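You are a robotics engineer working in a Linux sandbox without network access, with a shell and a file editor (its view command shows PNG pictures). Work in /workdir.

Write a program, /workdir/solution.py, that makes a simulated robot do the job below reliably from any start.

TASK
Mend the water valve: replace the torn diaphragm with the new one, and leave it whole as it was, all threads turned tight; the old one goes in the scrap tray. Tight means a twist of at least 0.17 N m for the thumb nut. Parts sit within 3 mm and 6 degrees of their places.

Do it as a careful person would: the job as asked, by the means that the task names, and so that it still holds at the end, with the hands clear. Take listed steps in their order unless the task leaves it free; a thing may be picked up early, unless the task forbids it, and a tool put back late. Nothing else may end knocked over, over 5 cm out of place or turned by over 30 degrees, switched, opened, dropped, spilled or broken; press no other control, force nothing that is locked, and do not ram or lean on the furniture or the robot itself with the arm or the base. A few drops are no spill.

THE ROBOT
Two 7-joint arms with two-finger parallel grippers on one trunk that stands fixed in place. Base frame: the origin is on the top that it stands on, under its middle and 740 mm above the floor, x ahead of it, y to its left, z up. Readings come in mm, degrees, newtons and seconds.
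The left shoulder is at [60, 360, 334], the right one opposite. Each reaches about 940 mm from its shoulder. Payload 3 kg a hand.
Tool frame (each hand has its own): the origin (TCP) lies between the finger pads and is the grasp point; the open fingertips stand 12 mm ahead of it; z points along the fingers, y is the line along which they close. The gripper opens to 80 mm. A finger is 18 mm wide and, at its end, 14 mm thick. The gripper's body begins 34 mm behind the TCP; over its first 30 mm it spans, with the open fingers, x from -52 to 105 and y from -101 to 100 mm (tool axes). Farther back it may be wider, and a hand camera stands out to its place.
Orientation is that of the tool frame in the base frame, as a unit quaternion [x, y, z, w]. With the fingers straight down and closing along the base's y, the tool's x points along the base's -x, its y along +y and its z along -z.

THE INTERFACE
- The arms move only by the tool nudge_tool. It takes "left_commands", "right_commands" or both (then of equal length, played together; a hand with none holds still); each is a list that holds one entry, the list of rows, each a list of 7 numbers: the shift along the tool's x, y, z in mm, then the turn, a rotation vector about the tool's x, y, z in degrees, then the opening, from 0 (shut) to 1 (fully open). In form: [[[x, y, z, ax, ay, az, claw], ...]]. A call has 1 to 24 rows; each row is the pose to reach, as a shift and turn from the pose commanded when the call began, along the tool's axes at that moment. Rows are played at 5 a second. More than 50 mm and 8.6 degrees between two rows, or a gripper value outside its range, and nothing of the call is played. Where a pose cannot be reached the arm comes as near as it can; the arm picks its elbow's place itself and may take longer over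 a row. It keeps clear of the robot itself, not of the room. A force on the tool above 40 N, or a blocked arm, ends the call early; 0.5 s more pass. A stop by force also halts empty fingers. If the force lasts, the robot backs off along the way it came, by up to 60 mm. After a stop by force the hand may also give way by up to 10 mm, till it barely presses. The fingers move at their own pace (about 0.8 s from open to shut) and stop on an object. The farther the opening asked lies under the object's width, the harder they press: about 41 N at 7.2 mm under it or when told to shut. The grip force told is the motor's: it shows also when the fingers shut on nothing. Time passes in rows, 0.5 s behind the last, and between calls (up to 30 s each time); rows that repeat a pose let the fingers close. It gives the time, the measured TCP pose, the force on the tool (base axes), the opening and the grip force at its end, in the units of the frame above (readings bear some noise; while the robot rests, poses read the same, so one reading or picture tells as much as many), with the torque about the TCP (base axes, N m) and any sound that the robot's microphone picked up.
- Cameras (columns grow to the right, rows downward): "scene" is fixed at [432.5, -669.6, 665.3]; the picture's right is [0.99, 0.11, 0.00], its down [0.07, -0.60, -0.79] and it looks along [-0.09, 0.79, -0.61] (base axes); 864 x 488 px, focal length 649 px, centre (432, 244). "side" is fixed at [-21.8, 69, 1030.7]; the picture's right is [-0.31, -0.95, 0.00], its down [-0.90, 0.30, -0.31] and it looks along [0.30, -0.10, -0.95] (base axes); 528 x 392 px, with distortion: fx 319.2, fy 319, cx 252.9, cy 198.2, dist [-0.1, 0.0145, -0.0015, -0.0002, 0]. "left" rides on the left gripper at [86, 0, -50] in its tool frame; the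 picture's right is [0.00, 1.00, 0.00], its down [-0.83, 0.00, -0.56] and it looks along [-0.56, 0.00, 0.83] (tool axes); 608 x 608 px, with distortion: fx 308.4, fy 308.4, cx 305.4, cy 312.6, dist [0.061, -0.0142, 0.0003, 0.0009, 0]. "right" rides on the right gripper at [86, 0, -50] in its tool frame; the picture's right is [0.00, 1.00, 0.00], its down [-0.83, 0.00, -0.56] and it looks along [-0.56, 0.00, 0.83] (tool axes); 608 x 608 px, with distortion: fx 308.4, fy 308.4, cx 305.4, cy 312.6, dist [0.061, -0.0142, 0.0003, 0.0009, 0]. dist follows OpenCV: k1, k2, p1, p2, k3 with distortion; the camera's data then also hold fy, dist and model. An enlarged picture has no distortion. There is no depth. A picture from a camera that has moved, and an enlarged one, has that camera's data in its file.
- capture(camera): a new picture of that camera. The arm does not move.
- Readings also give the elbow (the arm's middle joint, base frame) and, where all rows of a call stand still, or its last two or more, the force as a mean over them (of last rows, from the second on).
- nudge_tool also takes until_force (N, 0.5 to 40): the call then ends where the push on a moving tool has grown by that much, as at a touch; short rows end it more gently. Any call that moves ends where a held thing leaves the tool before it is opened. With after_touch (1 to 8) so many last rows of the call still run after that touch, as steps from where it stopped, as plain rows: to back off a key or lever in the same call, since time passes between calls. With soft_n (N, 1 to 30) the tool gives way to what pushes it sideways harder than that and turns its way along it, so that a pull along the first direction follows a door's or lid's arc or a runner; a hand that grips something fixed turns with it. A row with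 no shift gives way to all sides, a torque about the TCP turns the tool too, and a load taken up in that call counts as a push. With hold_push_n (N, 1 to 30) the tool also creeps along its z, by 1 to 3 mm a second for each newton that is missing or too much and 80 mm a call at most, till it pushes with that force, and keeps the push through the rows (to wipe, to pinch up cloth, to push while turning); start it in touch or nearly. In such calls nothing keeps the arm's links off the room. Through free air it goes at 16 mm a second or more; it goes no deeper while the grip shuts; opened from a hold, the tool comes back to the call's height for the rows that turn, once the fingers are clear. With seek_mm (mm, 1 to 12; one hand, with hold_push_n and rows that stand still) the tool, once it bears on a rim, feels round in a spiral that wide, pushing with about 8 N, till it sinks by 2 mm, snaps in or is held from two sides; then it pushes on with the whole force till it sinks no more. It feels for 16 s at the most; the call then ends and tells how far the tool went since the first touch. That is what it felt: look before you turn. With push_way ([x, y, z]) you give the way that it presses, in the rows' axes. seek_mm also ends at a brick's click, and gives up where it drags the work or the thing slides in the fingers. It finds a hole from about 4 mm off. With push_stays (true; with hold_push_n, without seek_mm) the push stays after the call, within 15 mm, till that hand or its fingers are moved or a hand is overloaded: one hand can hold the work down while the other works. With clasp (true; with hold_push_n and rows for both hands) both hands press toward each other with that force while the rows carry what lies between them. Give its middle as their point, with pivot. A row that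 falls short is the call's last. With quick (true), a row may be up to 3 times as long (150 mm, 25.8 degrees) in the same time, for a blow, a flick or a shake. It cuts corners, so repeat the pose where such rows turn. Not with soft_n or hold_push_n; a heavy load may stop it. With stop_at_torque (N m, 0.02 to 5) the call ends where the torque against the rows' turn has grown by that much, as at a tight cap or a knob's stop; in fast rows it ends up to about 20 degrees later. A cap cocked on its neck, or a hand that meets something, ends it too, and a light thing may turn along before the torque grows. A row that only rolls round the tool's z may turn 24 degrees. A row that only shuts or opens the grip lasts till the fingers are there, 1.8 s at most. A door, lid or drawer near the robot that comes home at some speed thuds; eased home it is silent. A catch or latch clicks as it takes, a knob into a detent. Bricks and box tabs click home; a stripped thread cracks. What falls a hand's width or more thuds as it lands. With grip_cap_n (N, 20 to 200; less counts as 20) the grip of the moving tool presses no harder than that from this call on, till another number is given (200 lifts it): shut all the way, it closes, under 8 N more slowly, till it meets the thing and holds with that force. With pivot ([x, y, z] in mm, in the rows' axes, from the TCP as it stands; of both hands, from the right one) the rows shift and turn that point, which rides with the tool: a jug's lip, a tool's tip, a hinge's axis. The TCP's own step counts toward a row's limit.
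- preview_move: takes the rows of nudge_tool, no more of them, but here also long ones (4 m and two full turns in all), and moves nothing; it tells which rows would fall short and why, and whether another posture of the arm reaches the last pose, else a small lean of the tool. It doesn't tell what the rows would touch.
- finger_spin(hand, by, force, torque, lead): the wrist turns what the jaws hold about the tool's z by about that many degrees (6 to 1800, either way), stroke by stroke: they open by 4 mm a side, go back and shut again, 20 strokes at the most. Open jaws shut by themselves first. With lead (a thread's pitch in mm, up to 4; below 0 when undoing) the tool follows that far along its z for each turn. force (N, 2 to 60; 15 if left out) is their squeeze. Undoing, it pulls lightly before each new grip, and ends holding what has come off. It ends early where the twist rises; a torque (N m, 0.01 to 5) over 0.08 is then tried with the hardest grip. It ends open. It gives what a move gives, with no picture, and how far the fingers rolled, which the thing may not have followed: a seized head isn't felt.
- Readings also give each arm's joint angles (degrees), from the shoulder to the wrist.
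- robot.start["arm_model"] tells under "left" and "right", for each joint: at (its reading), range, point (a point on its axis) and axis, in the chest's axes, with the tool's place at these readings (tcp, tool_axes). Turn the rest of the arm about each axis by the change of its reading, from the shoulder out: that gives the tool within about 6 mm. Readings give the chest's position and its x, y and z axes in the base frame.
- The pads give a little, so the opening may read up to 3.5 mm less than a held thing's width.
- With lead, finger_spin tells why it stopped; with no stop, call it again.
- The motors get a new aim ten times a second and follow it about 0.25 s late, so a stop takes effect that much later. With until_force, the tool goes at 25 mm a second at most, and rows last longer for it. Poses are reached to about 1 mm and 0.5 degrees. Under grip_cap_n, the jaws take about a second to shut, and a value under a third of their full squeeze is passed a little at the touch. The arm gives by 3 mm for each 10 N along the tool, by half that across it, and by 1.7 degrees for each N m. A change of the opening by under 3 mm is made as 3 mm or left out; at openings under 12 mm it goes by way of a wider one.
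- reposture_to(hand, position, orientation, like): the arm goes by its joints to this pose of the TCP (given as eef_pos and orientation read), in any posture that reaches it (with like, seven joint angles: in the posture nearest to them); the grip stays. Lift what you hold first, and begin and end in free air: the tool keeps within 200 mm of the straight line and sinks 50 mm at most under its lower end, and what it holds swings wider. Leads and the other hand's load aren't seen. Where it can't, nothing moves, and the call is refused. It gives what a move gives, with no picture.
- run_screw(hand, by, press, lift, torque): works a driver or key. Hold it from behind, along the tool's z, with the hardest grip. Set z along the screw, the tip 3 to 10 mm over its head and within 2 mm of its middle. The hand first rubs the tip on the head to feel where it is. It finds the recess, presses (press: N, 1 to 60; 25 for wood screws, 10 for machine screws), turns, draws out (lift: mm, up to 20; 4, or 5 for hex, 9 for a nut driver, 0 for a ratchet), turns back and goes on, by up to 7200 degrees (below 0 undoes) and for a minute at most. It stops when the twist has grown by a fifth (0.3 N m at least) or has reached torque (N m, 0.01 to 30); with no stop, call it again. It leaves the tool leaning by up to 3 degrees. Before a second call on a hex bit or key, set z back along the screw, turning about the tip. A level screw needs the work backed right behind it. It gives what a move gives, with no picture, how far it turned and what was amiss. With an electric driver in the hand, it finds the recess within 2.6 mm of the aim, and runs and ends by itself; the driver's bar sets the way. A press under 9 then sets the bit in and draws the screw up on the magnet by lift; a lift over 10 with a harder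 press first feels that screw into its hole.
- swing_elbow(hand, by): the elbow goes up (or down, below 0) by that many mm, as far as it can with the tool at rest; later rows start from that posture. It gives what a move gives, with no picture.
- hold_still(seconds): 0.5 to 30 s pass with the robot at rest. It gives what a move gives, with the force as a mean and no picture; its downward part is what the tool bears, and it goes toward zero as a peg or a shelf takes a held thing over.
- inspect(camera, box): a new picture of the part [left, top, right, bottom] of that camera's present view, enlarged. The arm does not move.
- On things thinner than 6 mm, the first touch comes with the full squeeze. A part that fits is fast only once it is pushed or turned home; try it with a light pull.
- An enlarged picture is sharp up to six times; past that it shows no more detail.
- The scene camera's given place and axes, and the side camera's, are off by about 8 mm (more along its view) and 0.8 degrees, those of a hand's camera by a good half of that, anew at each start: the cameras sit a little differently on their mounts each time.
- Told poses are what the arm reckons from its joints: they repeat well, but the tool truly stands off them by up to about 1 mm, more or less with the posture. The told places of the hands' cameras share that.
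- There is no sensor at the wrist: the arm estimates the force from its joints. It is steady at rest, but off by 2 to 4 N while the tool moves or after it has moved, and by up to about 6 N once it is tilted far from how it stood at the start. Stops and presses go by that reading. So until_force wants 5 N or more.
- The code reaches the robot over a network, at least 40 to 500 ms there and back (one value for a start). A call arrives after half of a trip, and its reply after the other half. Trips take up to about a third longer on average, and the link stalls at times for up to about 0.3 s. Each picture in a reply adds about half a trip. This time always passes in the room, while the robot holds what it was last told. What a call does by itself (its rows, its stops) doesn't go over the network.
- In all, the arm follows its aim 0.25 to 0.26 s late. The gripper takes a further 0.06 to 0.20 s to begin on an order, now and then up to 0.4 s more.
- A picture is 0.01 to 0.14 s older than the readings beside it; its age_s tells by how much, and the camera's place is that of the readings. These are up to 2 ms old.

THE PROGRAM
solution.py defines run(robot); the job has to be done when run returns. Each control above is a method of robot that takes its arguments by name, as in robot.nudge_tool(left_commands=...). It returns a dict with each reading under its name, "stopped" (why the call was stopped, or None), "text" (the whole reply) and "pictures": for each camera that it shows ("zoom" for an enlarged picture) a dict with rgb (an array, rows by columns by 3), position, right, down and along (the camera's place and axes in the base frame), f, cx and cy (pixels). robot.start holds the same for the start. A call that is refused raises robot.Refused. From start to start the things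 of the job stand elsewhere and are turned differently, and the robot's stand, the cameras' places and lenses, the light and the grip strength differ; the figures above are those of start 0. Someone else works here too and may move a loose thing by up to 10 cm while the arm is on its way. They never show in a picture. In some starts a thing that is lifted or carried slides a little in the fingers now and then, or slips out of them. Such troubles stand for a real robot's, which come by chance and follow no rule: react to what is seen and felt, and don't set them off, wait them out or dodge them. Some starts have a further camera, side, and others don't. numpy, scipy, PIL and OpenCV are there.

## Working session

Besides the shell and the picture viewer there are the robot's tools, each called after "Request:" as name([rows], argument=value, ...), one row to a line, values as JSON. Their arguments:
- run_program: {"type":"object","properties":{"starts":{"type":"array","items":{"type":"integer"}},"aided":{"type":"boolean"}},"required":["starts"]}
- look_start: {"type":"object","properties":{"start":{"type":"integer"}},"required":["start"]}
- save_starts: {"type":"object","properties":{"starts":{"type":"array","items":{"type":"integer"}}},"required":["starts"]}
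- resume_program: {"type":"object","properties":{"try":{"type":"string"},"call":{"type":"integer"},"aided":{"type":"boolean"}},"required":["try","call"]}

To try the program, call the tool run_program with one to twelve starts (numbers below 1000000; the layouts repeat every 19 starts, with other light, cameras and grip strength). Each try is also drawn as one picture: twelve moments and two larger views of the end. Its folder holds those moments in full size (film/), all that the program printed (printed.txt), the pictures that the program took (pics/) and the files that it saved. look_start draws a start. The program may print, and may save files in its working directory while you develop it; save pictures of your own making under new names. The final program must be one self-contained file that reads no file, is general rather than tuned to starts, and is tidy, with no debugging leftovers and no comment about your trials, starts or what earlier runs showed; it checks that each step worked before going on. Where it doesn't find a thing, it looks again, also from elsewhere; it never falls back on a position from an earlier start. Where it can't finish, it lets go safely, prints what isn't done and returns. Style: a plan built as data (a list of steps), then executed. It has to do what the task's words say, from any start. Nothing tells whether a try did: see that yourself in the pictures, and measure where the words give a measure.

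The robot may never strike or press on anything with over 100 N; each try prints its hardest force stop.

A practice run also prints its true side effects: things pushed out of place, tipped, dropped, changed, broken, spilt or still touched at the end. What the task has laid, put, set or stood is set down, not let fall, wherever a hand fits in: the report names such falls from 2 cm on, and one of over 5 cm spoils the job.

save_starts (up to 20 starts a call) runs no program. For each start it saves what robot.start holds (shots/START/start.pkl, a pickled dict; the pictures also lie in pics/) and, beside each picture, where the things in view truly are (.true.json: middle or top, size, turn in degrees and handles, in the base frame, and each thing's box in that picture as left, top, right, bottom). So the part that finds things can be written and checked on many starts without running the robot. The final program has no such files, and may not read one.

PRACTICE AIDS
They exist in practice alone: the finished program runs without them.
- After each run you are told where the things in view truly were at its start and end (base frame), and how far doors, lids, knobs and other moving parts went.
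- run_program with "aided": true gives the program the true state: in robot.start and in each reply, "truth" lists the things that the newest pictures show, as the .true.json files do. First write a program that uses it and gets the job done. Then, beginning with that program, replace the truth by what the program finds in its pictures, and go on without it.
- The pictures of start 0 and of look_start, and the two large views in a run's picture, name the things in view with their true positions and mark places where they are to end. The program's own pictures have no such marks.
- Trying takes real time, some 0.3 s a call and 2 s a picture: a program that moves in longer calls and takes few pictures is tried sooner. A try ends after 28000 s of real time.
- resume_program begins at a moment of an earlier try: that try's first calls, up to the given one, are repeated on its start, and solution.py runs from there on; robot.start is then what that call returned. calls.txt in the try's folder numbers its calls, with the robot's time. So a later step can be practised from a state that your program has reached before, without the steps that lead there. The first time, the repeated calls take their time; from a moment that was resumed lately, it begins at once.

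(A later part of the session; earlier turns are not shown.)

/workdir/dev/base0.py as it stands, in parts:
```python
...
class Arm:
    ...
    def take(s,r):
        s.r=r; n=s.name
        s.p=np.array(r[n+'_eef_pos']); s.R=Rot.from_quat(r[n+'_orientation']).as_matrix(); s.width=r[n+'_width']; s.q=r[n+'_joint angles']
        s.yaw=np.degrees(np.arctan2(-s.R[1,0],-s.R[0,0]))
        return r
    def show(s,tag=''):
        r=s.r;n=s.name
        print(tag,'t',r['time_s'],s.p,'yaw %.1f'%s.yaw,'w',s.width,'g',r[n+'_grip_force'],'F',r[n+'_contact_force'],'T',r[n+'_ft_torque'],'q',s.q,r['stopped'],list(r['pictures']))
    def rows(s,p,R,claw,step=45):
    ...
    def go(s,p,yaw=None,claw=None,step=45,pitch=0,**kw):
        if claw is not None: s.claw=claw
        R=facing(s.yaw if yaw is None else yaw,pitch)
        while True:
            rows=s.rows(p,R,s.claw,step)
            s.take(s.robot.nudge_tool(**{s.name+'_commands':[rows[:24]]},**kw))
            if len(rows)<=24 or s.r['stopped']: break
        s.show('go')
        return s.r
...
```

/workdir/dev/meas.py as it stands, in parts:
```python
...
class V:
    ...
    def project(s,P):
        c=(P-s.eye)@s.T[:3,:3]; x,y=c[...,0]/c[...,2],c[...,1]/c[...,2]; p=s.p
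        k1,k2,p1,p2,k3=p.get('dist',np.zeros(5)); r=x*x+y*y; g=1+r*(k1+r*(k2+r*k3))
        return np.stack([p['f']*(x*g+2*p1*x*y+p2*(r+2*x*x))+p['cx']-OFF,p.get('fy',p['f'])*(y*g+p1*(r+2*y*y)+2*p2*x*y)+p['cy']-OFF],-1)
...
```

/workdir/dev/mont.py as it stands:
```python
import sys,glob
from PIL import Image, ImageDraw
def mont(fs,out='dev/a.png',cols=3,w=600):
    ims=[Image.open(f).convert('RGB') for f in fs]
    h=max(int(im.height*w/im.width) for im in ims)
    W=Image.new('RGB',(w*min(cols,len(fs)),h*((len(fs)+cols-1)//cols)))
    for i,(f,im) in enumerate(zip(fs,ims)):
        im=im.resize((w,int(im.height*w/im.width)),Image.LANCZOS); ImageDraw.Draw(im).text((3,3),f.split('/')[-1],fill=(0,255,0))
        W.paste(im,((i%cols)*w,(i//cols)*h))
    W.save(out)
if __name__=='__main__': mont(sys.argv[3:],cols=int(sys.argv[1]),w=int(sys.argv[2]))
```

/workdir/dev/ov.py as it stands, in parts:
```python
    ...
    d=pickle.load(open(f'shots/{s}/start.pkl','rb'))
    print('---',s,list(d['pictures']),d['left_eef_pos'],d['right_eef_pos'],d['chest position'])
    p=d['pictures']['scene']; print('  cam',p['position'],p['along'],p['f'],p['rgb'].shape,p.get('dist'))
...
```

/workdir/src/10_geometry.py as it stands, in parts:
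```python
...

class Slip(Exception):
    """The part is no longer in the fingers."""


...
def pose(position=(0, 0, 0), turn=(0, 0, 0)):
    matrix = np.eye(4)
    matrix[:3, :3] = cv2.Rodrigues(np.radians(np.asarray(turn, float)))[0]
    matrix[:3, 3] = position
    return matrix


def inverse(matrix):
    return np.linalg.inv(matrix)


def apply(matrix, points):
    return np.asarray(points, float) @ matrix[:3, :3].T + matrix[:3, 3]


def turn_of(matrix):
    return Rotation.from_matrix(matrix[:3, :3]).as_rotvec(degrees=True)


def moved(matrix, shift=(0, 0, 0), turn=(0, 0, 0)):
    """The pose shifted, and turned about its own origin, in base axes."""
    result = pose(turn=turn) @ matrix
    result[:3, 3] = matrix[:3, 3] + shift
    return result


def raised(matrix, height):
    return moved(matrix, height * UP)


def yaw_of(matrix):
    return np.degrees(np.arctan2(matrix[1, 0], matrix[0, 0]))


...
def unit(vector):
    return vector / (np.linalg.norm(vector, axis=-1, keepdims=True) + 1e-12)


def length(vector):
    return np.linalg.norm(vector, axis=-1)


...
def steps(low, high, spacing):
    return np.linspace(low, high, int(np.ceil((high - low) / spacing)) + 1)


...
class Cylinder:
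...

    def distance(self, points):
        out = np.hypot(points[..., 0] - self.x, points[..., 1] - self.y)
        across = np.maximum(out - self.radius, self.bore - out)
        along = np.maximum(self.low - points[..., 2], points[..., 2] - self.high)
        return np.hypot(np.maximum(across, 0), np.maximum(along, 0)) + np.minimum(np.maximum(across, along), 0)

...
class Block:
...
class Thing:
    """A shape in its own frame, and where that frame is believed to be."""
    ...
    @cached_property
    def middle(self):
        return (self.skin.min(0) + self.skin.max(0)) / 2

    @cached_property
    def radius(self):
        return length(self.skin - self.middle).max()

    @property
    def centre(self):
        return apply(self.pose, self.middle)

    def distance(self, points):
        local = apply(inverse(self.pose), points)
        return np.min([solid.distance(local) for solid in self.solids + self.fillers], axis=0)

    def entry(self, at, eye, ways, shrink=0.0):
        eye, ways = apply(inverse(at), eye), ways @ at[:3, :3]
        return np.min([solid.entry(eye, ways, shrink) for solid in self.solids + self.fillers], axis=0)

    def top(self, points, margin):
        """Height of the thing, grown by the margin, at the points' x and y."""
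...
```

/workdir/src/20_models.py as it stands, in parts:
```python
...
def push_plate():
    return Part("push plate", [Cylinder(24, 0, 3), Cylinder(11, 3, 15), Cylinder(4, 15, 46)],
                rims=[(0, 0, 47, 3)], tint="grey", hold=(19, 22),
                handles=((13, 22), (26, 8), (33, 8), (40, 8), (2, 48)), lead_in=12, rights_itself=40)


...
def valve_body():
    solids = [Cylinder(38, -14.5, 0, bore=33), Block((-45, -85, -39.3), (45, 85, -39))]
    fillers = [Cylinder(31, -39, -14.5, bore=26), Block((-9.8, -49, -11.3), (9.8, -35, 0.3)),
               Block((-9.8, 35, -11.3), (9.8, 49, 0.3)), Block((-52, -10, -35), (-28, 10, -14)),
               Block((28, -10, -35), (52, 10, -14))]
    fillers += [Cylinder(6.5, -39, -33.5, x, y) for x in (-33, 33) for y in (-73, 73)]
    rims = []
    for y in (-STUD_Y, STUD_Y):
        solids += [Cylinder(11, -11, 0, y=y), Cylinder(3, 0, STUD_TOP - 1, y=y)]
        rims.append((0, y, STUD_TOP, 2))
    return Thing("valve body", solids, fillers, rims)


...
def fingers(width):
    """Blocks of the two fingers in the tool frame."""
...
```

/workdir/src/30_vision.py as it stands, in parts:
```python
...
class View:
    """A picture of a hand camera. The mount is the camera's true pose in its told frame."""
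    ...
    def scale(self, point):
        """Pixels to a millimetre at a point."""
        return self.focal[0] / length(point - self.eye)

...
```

```bash
cd /workdir; python dev/mont.py 5 330 shots/{1,2,3,5,6,7,9,10,11,12,13,14,16,17,18}/pics/*side.png; cat dev/meas.py; cat dev/c1.py | head -60
```

```text
import sys,pickle,json
exec(open('dev/old_geometry.py').read())
np.set_printoptions(precision=2,suppress=True,linewidth=200)
from PIL import Image
class V:
    def __init__(s,p,mount=np.eye(4)):
        s.p=p; T=np.eye(4); T[:3,:3]=Rotation.from_matrix(np.array([p['right'],p['down'],p['along']]).T).as_matrix(); T[:3,3]=p['position']
        s.told=T; s.set(mount); s.img=cv2.GaussianBlur(p['rgb'].astype(np.float32),(0,0),0.8)
    def set(s,m): s.T=s.told@m; s.eye=s.T[:3,3]
    def project(s,P):
        c=(P-s.eye)@s.T[:3,:3]; x,y=c[...,0]/c[...,2],c[...,1]/c[...,2]; p=s.p
        k1,k2,p1,p2,k3=p.get('dist',np.zeros(5)); r=x*x+y*y; g=1+r*(k1+r*(k2+r*k3))
        return np.stack([p['f']*(x*g+2*p1*x*y+p2*(r+2*x*x))+p['cx']-OFF,p.get('fy',p['f'])*(y*g+p1*(r+2*y*y)+2*p2*x*y)+p['cy']-OFF],-1)
OFF=0.5
def match(v,P,Tn,reach):
    px=v.project(P); t=unit(v.project(P+.1*Tn)-px); n=np.c_[-t[:,1],t[:,0]]
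    o=np.arange(-reach-1,reach+1.01,.5); S=(px[:,None]+o[None,:,None]*n[:,None]).astype(np.float32)
    prof=sum(cv2.remap(v.img,(S+k*t[:,None]).astype(np.float32),None,cv2.INTER_LINEAR,borderMode=cv2.BORDER_REPLICATE) for k in(-1.5,0,1.5))/3
    g=length(prof[:,2:]-prof[:,:-2]); o=o[1:-1]
    pk=(g[:,1:-1]>g[:,:-2])&(g[:,1:-1]>=g[:,2:])&(g[:,1:-1]>2.5)
    sc=pk*g[:,1:-1]/(g[:,1:-1]+8)*np.exp(-.5*(o[1:-1]/(.7*reach))**2)
    i=sc.argmax(1); a=np.arange(len(i)); l,m,r=g[a,i],g[a,i+1],g[a,i+2]
    d=o[i+1]+.25*(l-r)/np.minimum(l-2*m+r,-1e-6)
    ok=(sc.max(1)>0)&(px>3).all(1)&(px<604).all(1)
    return px+d[:,None]*n,n,ok
def allrows(th,eye):
    return np.vstack([circle_n(s.x,s.y,z,s.radius) for s in th.solids if isinstance(s,Cylinder) for z in (s.low,s.high)]+[circle_n(*r) for r in th.rims]+[blk(s) for s in th.solids if isinstance(s,Block)])
def blk(s):
    signs = grid((-1, 1), (-1, 1), (-1, 1)); R=[]
    for a,b in itertools.combinations(signs,2):
        if (a!=b).sum()==1:
            A,B=apply(s.at,np.array([a,b])*s.half); R.append(line(A,B,length(A-B)/12.5))
    return np.vstack(R)
def circle_n(x,y,z,r): return circle(x,y,z,r,2*np.pi*r/48.5)
def fitdims(make,x0,views,reaches=(10,6,4,3,2,2),sig=None,draw=None):
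    """make(x, i) -> Thing with pose for view i"""
    x0=np.array(x0,float); x=x0.copy(); sig=np.ones(len(x))*3 if sig is None else np.array(sig,float)
    for reach in reaches:
        M=[]
        for i,v in enumerate(views):
            th=make(x,i); rows=allrows(th,None); e=apply(inverse(th.pose),v.eye)
            vis=np.all([s.entry(e,rows[:,:3]-e,.12)>=1 for s in th.solids],0)
            q,n,ok=match(v,apply(th.pose,rows[:,:3]),rows[:,3:]@th.pose[:3,:3].T,reach); M.append((q,n,ok&vis,vis))
        def res(x):
            R=[]
            for i,(v,(q,n,ok,_)) in enumerate(zip(views,M)):
                th=make(x,i); R.append(((v.project(apply(th.pose,allrows(th,None)[:,:3]))-q)*n).sum(1)[ok])
            return np.concatenate(R+[(x-x0)/sig*.3])
        x=least_squares(res,x,loss='cauchy',f_scale=reach/5,max_nfev=15).x
    r=res(x); print('inl',(abs(r)<.7).sum(),'of',sum(m[3].sum() for m in M),'med',np.median(abs(r)).round(2))
    if draw is not None:
        for i,v in enumerate(views):
            th=make(x,i); im=cv2.resize(v.p['rgb'],None,fx=1,fy=1).copy(); px=v.project(apply(th.pose,allrows(th,None)[:,:3])); q,n,ok,vis=M[i]
            good=ok&(abs(((px-q)*n).sum(1))<.8)
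            for p,g in zip(px[vis],good[vis]): cv2.circle(im,tuple(np.clip(np.round(p*16),-9999,99999).astype(int).tolist()),20,(0,255,0) if g else (255,0,255),-1,cv2.LINE_AA,4)
            draw.append(im)
    return x
def save(ims,cols=3):
    while len(ims)%cols: ims.append(ims[0]*0)
    Image.fromarray(np.vstack([np.hstack(ims[i:i+cols]) for i in range(0,len(ims),cols)])).save('dev/a.png')
def holes(p):
    hsv=cv2.cvtColor(cv2.GaussianBlur(p['rgb'],(0,0),1),cv2.COLOR_RGB2HSV)
    m=((hsv[...,0]>14)&(hsv[...,0]<30)&(hsv[...,1]>120)&(hsv[...,2]>65)).astype(np.uint8)
    cs,h=cv2.findContours(m,cv2.RETR_CCOMP,cv2.CHAIN_APPROX_NONE)
    return [np.array(cv2.fitEllipse(c)[0]) for c,k in zip(cs,h[0]) if k[3]>=0 and 25<cv2.contourArea(c)<700]
if __name__=='__main__':
    L=[p for p in pickle.load(open('runs/004_start2/log.pkl','rb')) if p['tag']=='cal']
    N=np.array([[280,-3,80.],[280,101,81.2]]); obs=[]; views=[V(p) for p in L]
    for v in views:
        H=np.array(holes(v.p))
        for k in range(2):
            d=length(H-v.project(N[k])); 
            if d.min()<25: obs.append((v,k,H[d.argmin()]))
    def res(x):
        R=[]
        for v,k,px in obs: v.set(pose(x[:3],x[3:6])); R+=list(v.project(x[6+3*k:9+3*k])-px)
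        return R+[(x[8]+x[11])/2-80.5]
    for it in range(2):
        s=least_squares(res,np.r_[np.zeros(6),N.ravel()]); print(len(obs),s.x,'\n',s.fun); res(s.x)
        mount=pose(s.x[:3],s.x[3:6]); N2=s.x[6:].reshape(2,3); obs=[]
        for v in views:
            for k in range(2):
                x=fitdims(lambda x,i:Thing('n',[Cylinder(12,-14,0)],[(0,0,0,3.3)],pose(x)),N2[k],[v],(2,2))
                obs.append((v,k,v.project(x)))
                if it: print(x)
    np.save('dev/mount2.npy',mount)
import pickle,numpy as np
from scipy.spatial.transform import Rotation as Rot
np.set_printoptions(precision=3,suppress=True,linewidth=200)
L=pickle.load(open('runs/003_start2/log.pkl','rb'))
for p in L:
    A=np.array([p['right'],p['down'],p['along']])
    print(p['R'].T@(p['position']-p['tcp']), Rot.from_matrix(A@p['R']).as_euler('xyz',degrees=True),p['f'],p['cx'],p['cy'],p.get('fy'),p.get('dist'),p['rgb'].shape,p['age_s'])
for s in range(0,20,2):
    d=pickle.load(open(f'shots/{s}/start.pkl','rb'))
    for h in('left','right'):
        p=d['pictures'][h];R=Rot.from_quat(d[h+'_orientation']).as_matrix()
        A=np.array([p['right'],p['down'],p['along']])
        print(s,h,R.T@(p['position']-d[h+'_eef_pos']), Rot.from_matrix(A@R).as_euler('xyz',degrees=True),p['f'],p['cx'],p['cy'],p.get('fy'),p.get('dist'),p.get('model'),p['rgb'].shape)
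print({(pickle.load(open(f'shots/{s}/start.pkl','rb'))['pictures']['side'].get('model')) for s in range(20)})
```

View /workdir/dev/a.png

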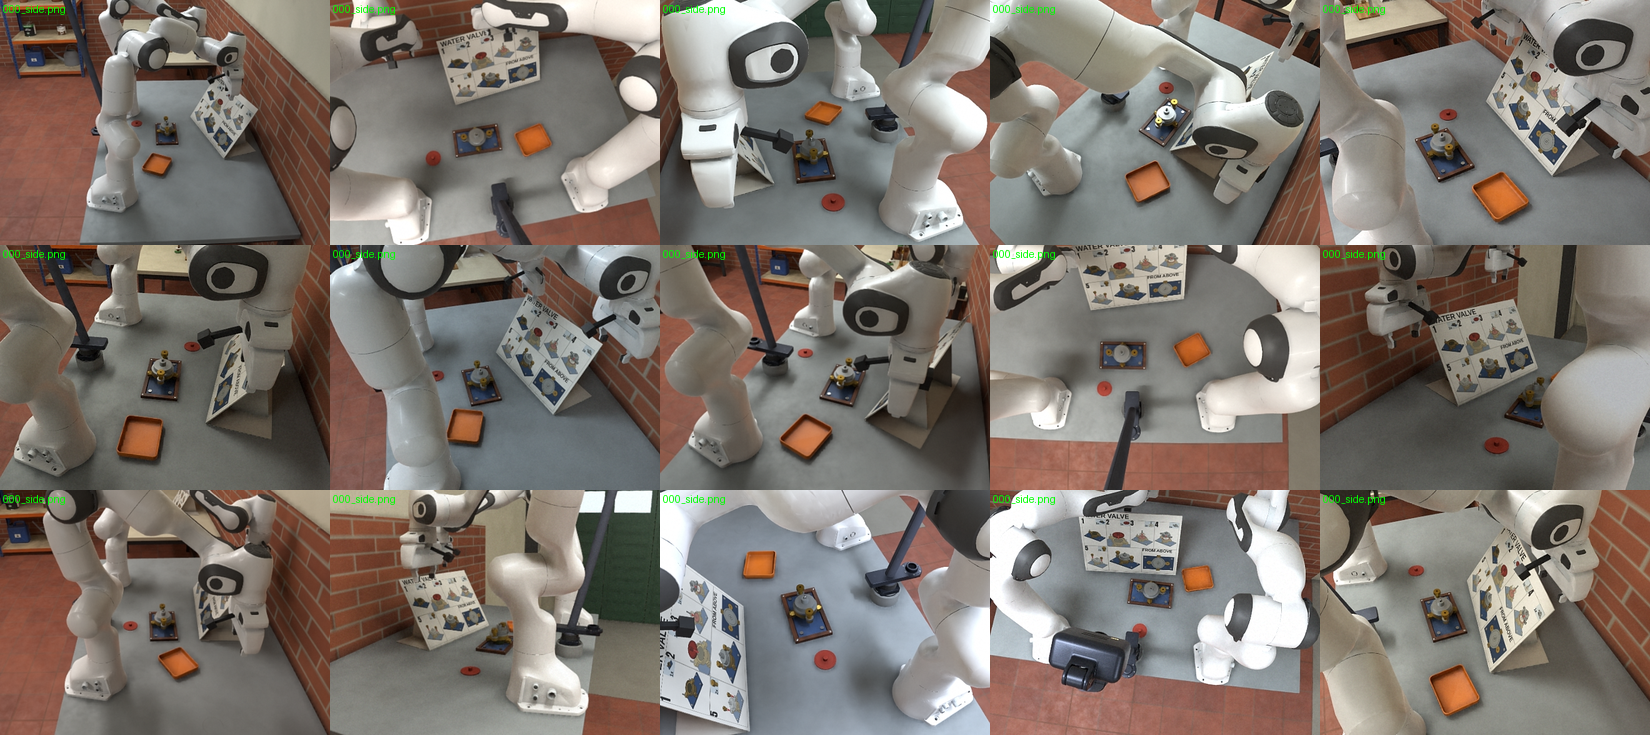

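```bash
cd /workdir; python - <<'E'
import re
p='src/10_geometry.py'; s=open(p).read()
s=s.replace('''class Slip(Exception):
    """The part is no longer in the fingers."""
''','''class Setback(Exception):
    """Something went amiss, and the step has to be taken up again."""
''')
s=s.replace('''def yaw_of(matrix):''','''def hand_down(position, yaw=0.0):
    """The tool pose with the fingers straight down; at no yaw its camera looks ahead."""
    return pose(position, (0, 0, yaw)) @ pose(turn=(0, 180, 0))


def between(start, goal, pace):
    """Poses from just after the start up to the goal, a row's worth apart."""
    shift, turn = goal[:3, 3] - start[:3, 3], turn_of(goal @ inverse(start))
    count = int(max(length(shift) / pace, length(turn) / 8)) + 1
    return [moved(start, shift * share, turn * share) for share in np.arange(1, count + 1) / count]


def yaw_of(matrix):''')
s=s.replace('''    def distance(self, points):
        local = apply(inverse(self.pose), points)''','''    @property
    def members(self):
        return {self: pose()}

    def distance(self, points):
        local = apply(inverse(self.pose), points)''')
open(p,'w').write(s)
p='src/20_models.py'; s=open(p).read()
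s=s.replace('hold=(19, 22)','hold=(18, 22)')
s=s.replace('''    solids = [Cylinder(38, -14.5, 0, bore=33), Block((-45, -85, -39.3), (45, 85, -39))]
    fillers = [Cylinder(31, -39, -14.5, bore=26), Block((-9.8, -49, -11.3), (9.8, -35, 0.3)),
               Block((-9.8, 35, -11.3), (9.8, 49, 0.3)), Block((-52, -10, -35), (-28, 10, -14)),
               Block((28, -10, -35), (52, 10, -14))]''','''    solids = [Cylinder(38, -14.5, 0, bore=33)]
    fillers = [Cylinder(31, -39, -14.5, bore=26), Block((-45, -85, -46), (45, 85, -39)),
               Block((-9.8, -49, -11.3), (9.8, -35, 0.3)), Block((-9.8, 35, -11.3), (9.8, 49, 0.3)),
               Block((-52, -10, -35), (-28, 10, -14)), Block((28, -10, -35), (52, 10, -14))]''')
open(p,'w').write(s)
E
cat > src/40_arm.py <<'E'


# ---------------------------------------------------------------- an arm with its hand and camera

FULL_OPENING = 80.0
CRUISE = 345.0        # at this height of the TCP a hand clears all that stands on the table
REACH = (335, 780)    # from the shoulder, seen from above: nearer, the arm folds up
JOINT_MARGINS = np.array([10, 10, 10, 5, 10, 8, 20])


class Arm:
    def __init__(self, robot, name):
        self.robot, self.name = robot, name
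        self.load = self.grip = None  # the part in the fingers, and its pose in the tool frame
        self.load_width = 0.0
        self.read(robot.start)
        self.opening = min(self.width, FULL_OPENING)
        model, picture = robot.start["arm_model"][name], robot.start["pictures"][name]
        chest = pose(robot.start["chest position"])
        chest[:3, :3] = np.transpose(robot.start["chest axes"])
        self.axes, self.points = unit(model["axis"] @ chest[:3, :3].T), apply(chest, model["point"])
        self.ranges, self.shoulder = np.array(model["range"]), self.points[0]
        self.first_joints, self.first_pose = self.joints, self.pose
        self.mount, self.white = pose(), None
        self.first_view = View(picture, self.mount, 128, [])

    # ------------------------------------------------------------ kinematics

    def links(self, joints):
        """How each link has moved since the start, at these joint angles."""
        turns = [pose(point, axis * angle) @ pose(-point)
                 for axis, point, angle in zip(self.axes, self.points, joints - self.first_joints)]
        return np.array(list(itertools.accumulate(turns, np.matmul)))

    def tool_at(self, joints):
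        return self.links(joints)[-1] @ self.first_pose

    def posture(self, tool):
        """The joint angles that reach a tool pose with the elbow up, or None."""
        joints = np.array([0.0, 0, 0, 120, 0, 60, 0])
        upright = np.diag([0, 0, 0.02, 0, 0.01, 0, 0])
        for _ in range(25):
            links = self.links(joints)
            at = links[-1] @ self.first_pose
            axes = np.einsum("nij,nj->ni", links[:, :3, :3], self.axes)
            levers = at[:3, 3] - [apply(link, point) for link, point in zip(links, self.points)]
            slopes = np.c_[np.radians(np.cross(axes, levers)), 5 * axes].T
            error = np.r_[tool[:3, 3] - at[:3, 3], 5 * turn_of(tool @ inverse(at))]
            change = np.linalg.lstsq(np.vstack([slopes, upright]), np.r_[error, -upright @ joints], rcond=None)[0]
            joints += change * min(1, 40 / (np.abs(change).max() + 1e-9))
            if length(error) < 0.5 and np.abs(change).max() < 1:
                middle = self.ranges[6].mean()
                joints[6] = middle + (joints[6] - middle + 180) % 360 - 180
                room = np.minimum(joints - self.ranges[:, 0], self.ranges[:, 1] - joints)
                return joints if (room > JOINT_MARGINS).all() else None
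        return None

    def ease(self, point):
        """How far a point lies inside the ring that the arm works in."""
        distance = length(point[:2] - self.shoulder[:2])
        return min(distance - REACH[0], REACH[1] - distance)

    # ------------------------------------------------------------ moving

    def read(self, reply):
        self.pose = pose(reply[self.name + "_eef_pos"])
        self.pose[:3, :3] = Rotation.from_quat(reply[self.name + "_orientation"]).as_matrix()
        self.joints, self.width = np.array(reply[self.name + "_joint angles"]), reply[self.name + "_width"]
        self.twist = -self.pose[:3, 2] @ reply[self.name + "_ft_torque"]
        if self.load:
            self.load.pose = self.pose @ self.grip
            if self.width < self.load_width - 5:
                part, self.load = self.load, None
                part.sure = False
                raise Setback(f"the {part.name} slipped out of the fingers")
        return reply["stopped"]

    def play(self, rows, **options):
        """Plays rows of shift and turn, and tells why they were stopped, if they were."""
        rows = [[*map(float, row), self.opening / FULL_OPENING] for row in rows]
        return self.read(self.robot.nudge_tool(**{self.name + "_commands": [rows]}, **options))

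    def rows_to(self, path):
        return [np.r_[step[:3, 3], turn_of(step)] for step in inverse(self.pose) @ np.array(path)]

    def can_follow(self, path):
        rows = [[*map(float, row), 1.0] for row in self.rows_to(path[::-1 - len(path) // 24][::-1])]
        return "every row is in reach" in self.robot.preview_move(**{self.name + "_commands": [rows]})["text"]

    def follow(self, waypoints, pace):
        """Goes through free air; the pace is in mm a row."""
        while waypoints:
            path = [step for start, goal in zip([self.pose] + waypoints, waypoints)
                    for step in between(start, goal, pace)]
            if self.play(self.rows_to(path[:24])):
                raise Setback(f"the {self.name} arm was stopped on its way")
            waypoints = path[24:]

    def settle(self, goal, pace=10):
        """Goes straight to a pose and trims what is left."""
        for _ in range(4):
            error = inverse(self.pose) @ goal
            if length(error[:3, 3]) < 0.35 and length(turn_of(error)) < 0.5:
                break
            self.follow([goal], pace)

    def feel(self, goal, force=6):
        """Goes slowly toward a pose, and tells whether it met something."""
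        pace = max(2.5, length(goal[:3, 3] - self.pose[:3, 3]) / 23)
        return bool(self.play(self.rows_to(between(self.pose, goal, pace)), until_force=force))

    def open_to(self, opening, **options):
        self.opening = min(opening, FULL_OPENING)
        self.play(np.zeros((1, 6)), **options)

    def roll(self, angle, opening, sink=0.0, pace=23.5, **options):
        """Sets the fingers, then rolls round the tool's axis while sinking along it."""
        self.opening = opening
        return self.play(np.outer(steps(0, 1, pace / max(abs(angle), 1)), [0, 0, sink, 0, 0, angle]), **options)

    def wind(self, offset, opening):
        """Rolls the tool to this angle from the middle of the wrist's range."""
        sense = np.sign(self.axes[6] @ self.first_pose[:3, 2])
        if self.roll(offset + sense * (self.ranges[6].mean() - self.joints[6]), opening):
            raise Setback(f"the {self.name} wrist was stopped")

    def swing_to(self, tool):
        """Goes by the joints, through free air, and ends with the elbow up."""
        self.read(self.robot.reposture_to(hand=self.name, position=tool[:3, 3].tolist(),
                                          orientation=Rotation.from_matrix(tool[:3, :3]).as_quat().tolist(),
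                                          like=self.posture(tool).tolist()))

    def rest(self):
        side = np.sign(self.shoulder[1])
        self.follow([raised(self.pose, max(0, CRUISE - self.pose[2, 3]))], 40)
        self.swing_to(hand_down((self.shoulder[0] + 250, self.shoulder[1] + side * 170, CRUISE), -side * 90))

    # ------------------------------------------------------------ the camera

    def view(self, centre=None, radius=None):
        """A new picture: the whole view, or enlarged round a point."""
        if centre is None:
            picture = self.robot.capture(camera=self.name)["pictures"][self.name]
        else:
            point, size = apply(self.first_pose @ inverse(self.pose), centre), self.first_view.size
            half = int(np.clip(1.1 * radius * self.first_view.scale(point), size.min() / 12, size.min() / 2))
            middle = np.clip(self.first_view.project(point)[0].astype(int), half, size - half)
            box = np.r_[middle - half, middle + half].tolist()
            picture = self.robot.inspect(camera=self.name, box=box)["pictures"]["zoom"]
        if self.white is None:
            table = picture["rgb"][:len(picture["rgb"]) // 3]
            self.white = np.median(table.reshape(-1, 3), axis=0)
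        return View(picture, self.mount, self.white, [Thing("fingers", fingers(self.width), pose=self.pose)])
E
```

```text
(no output)
```

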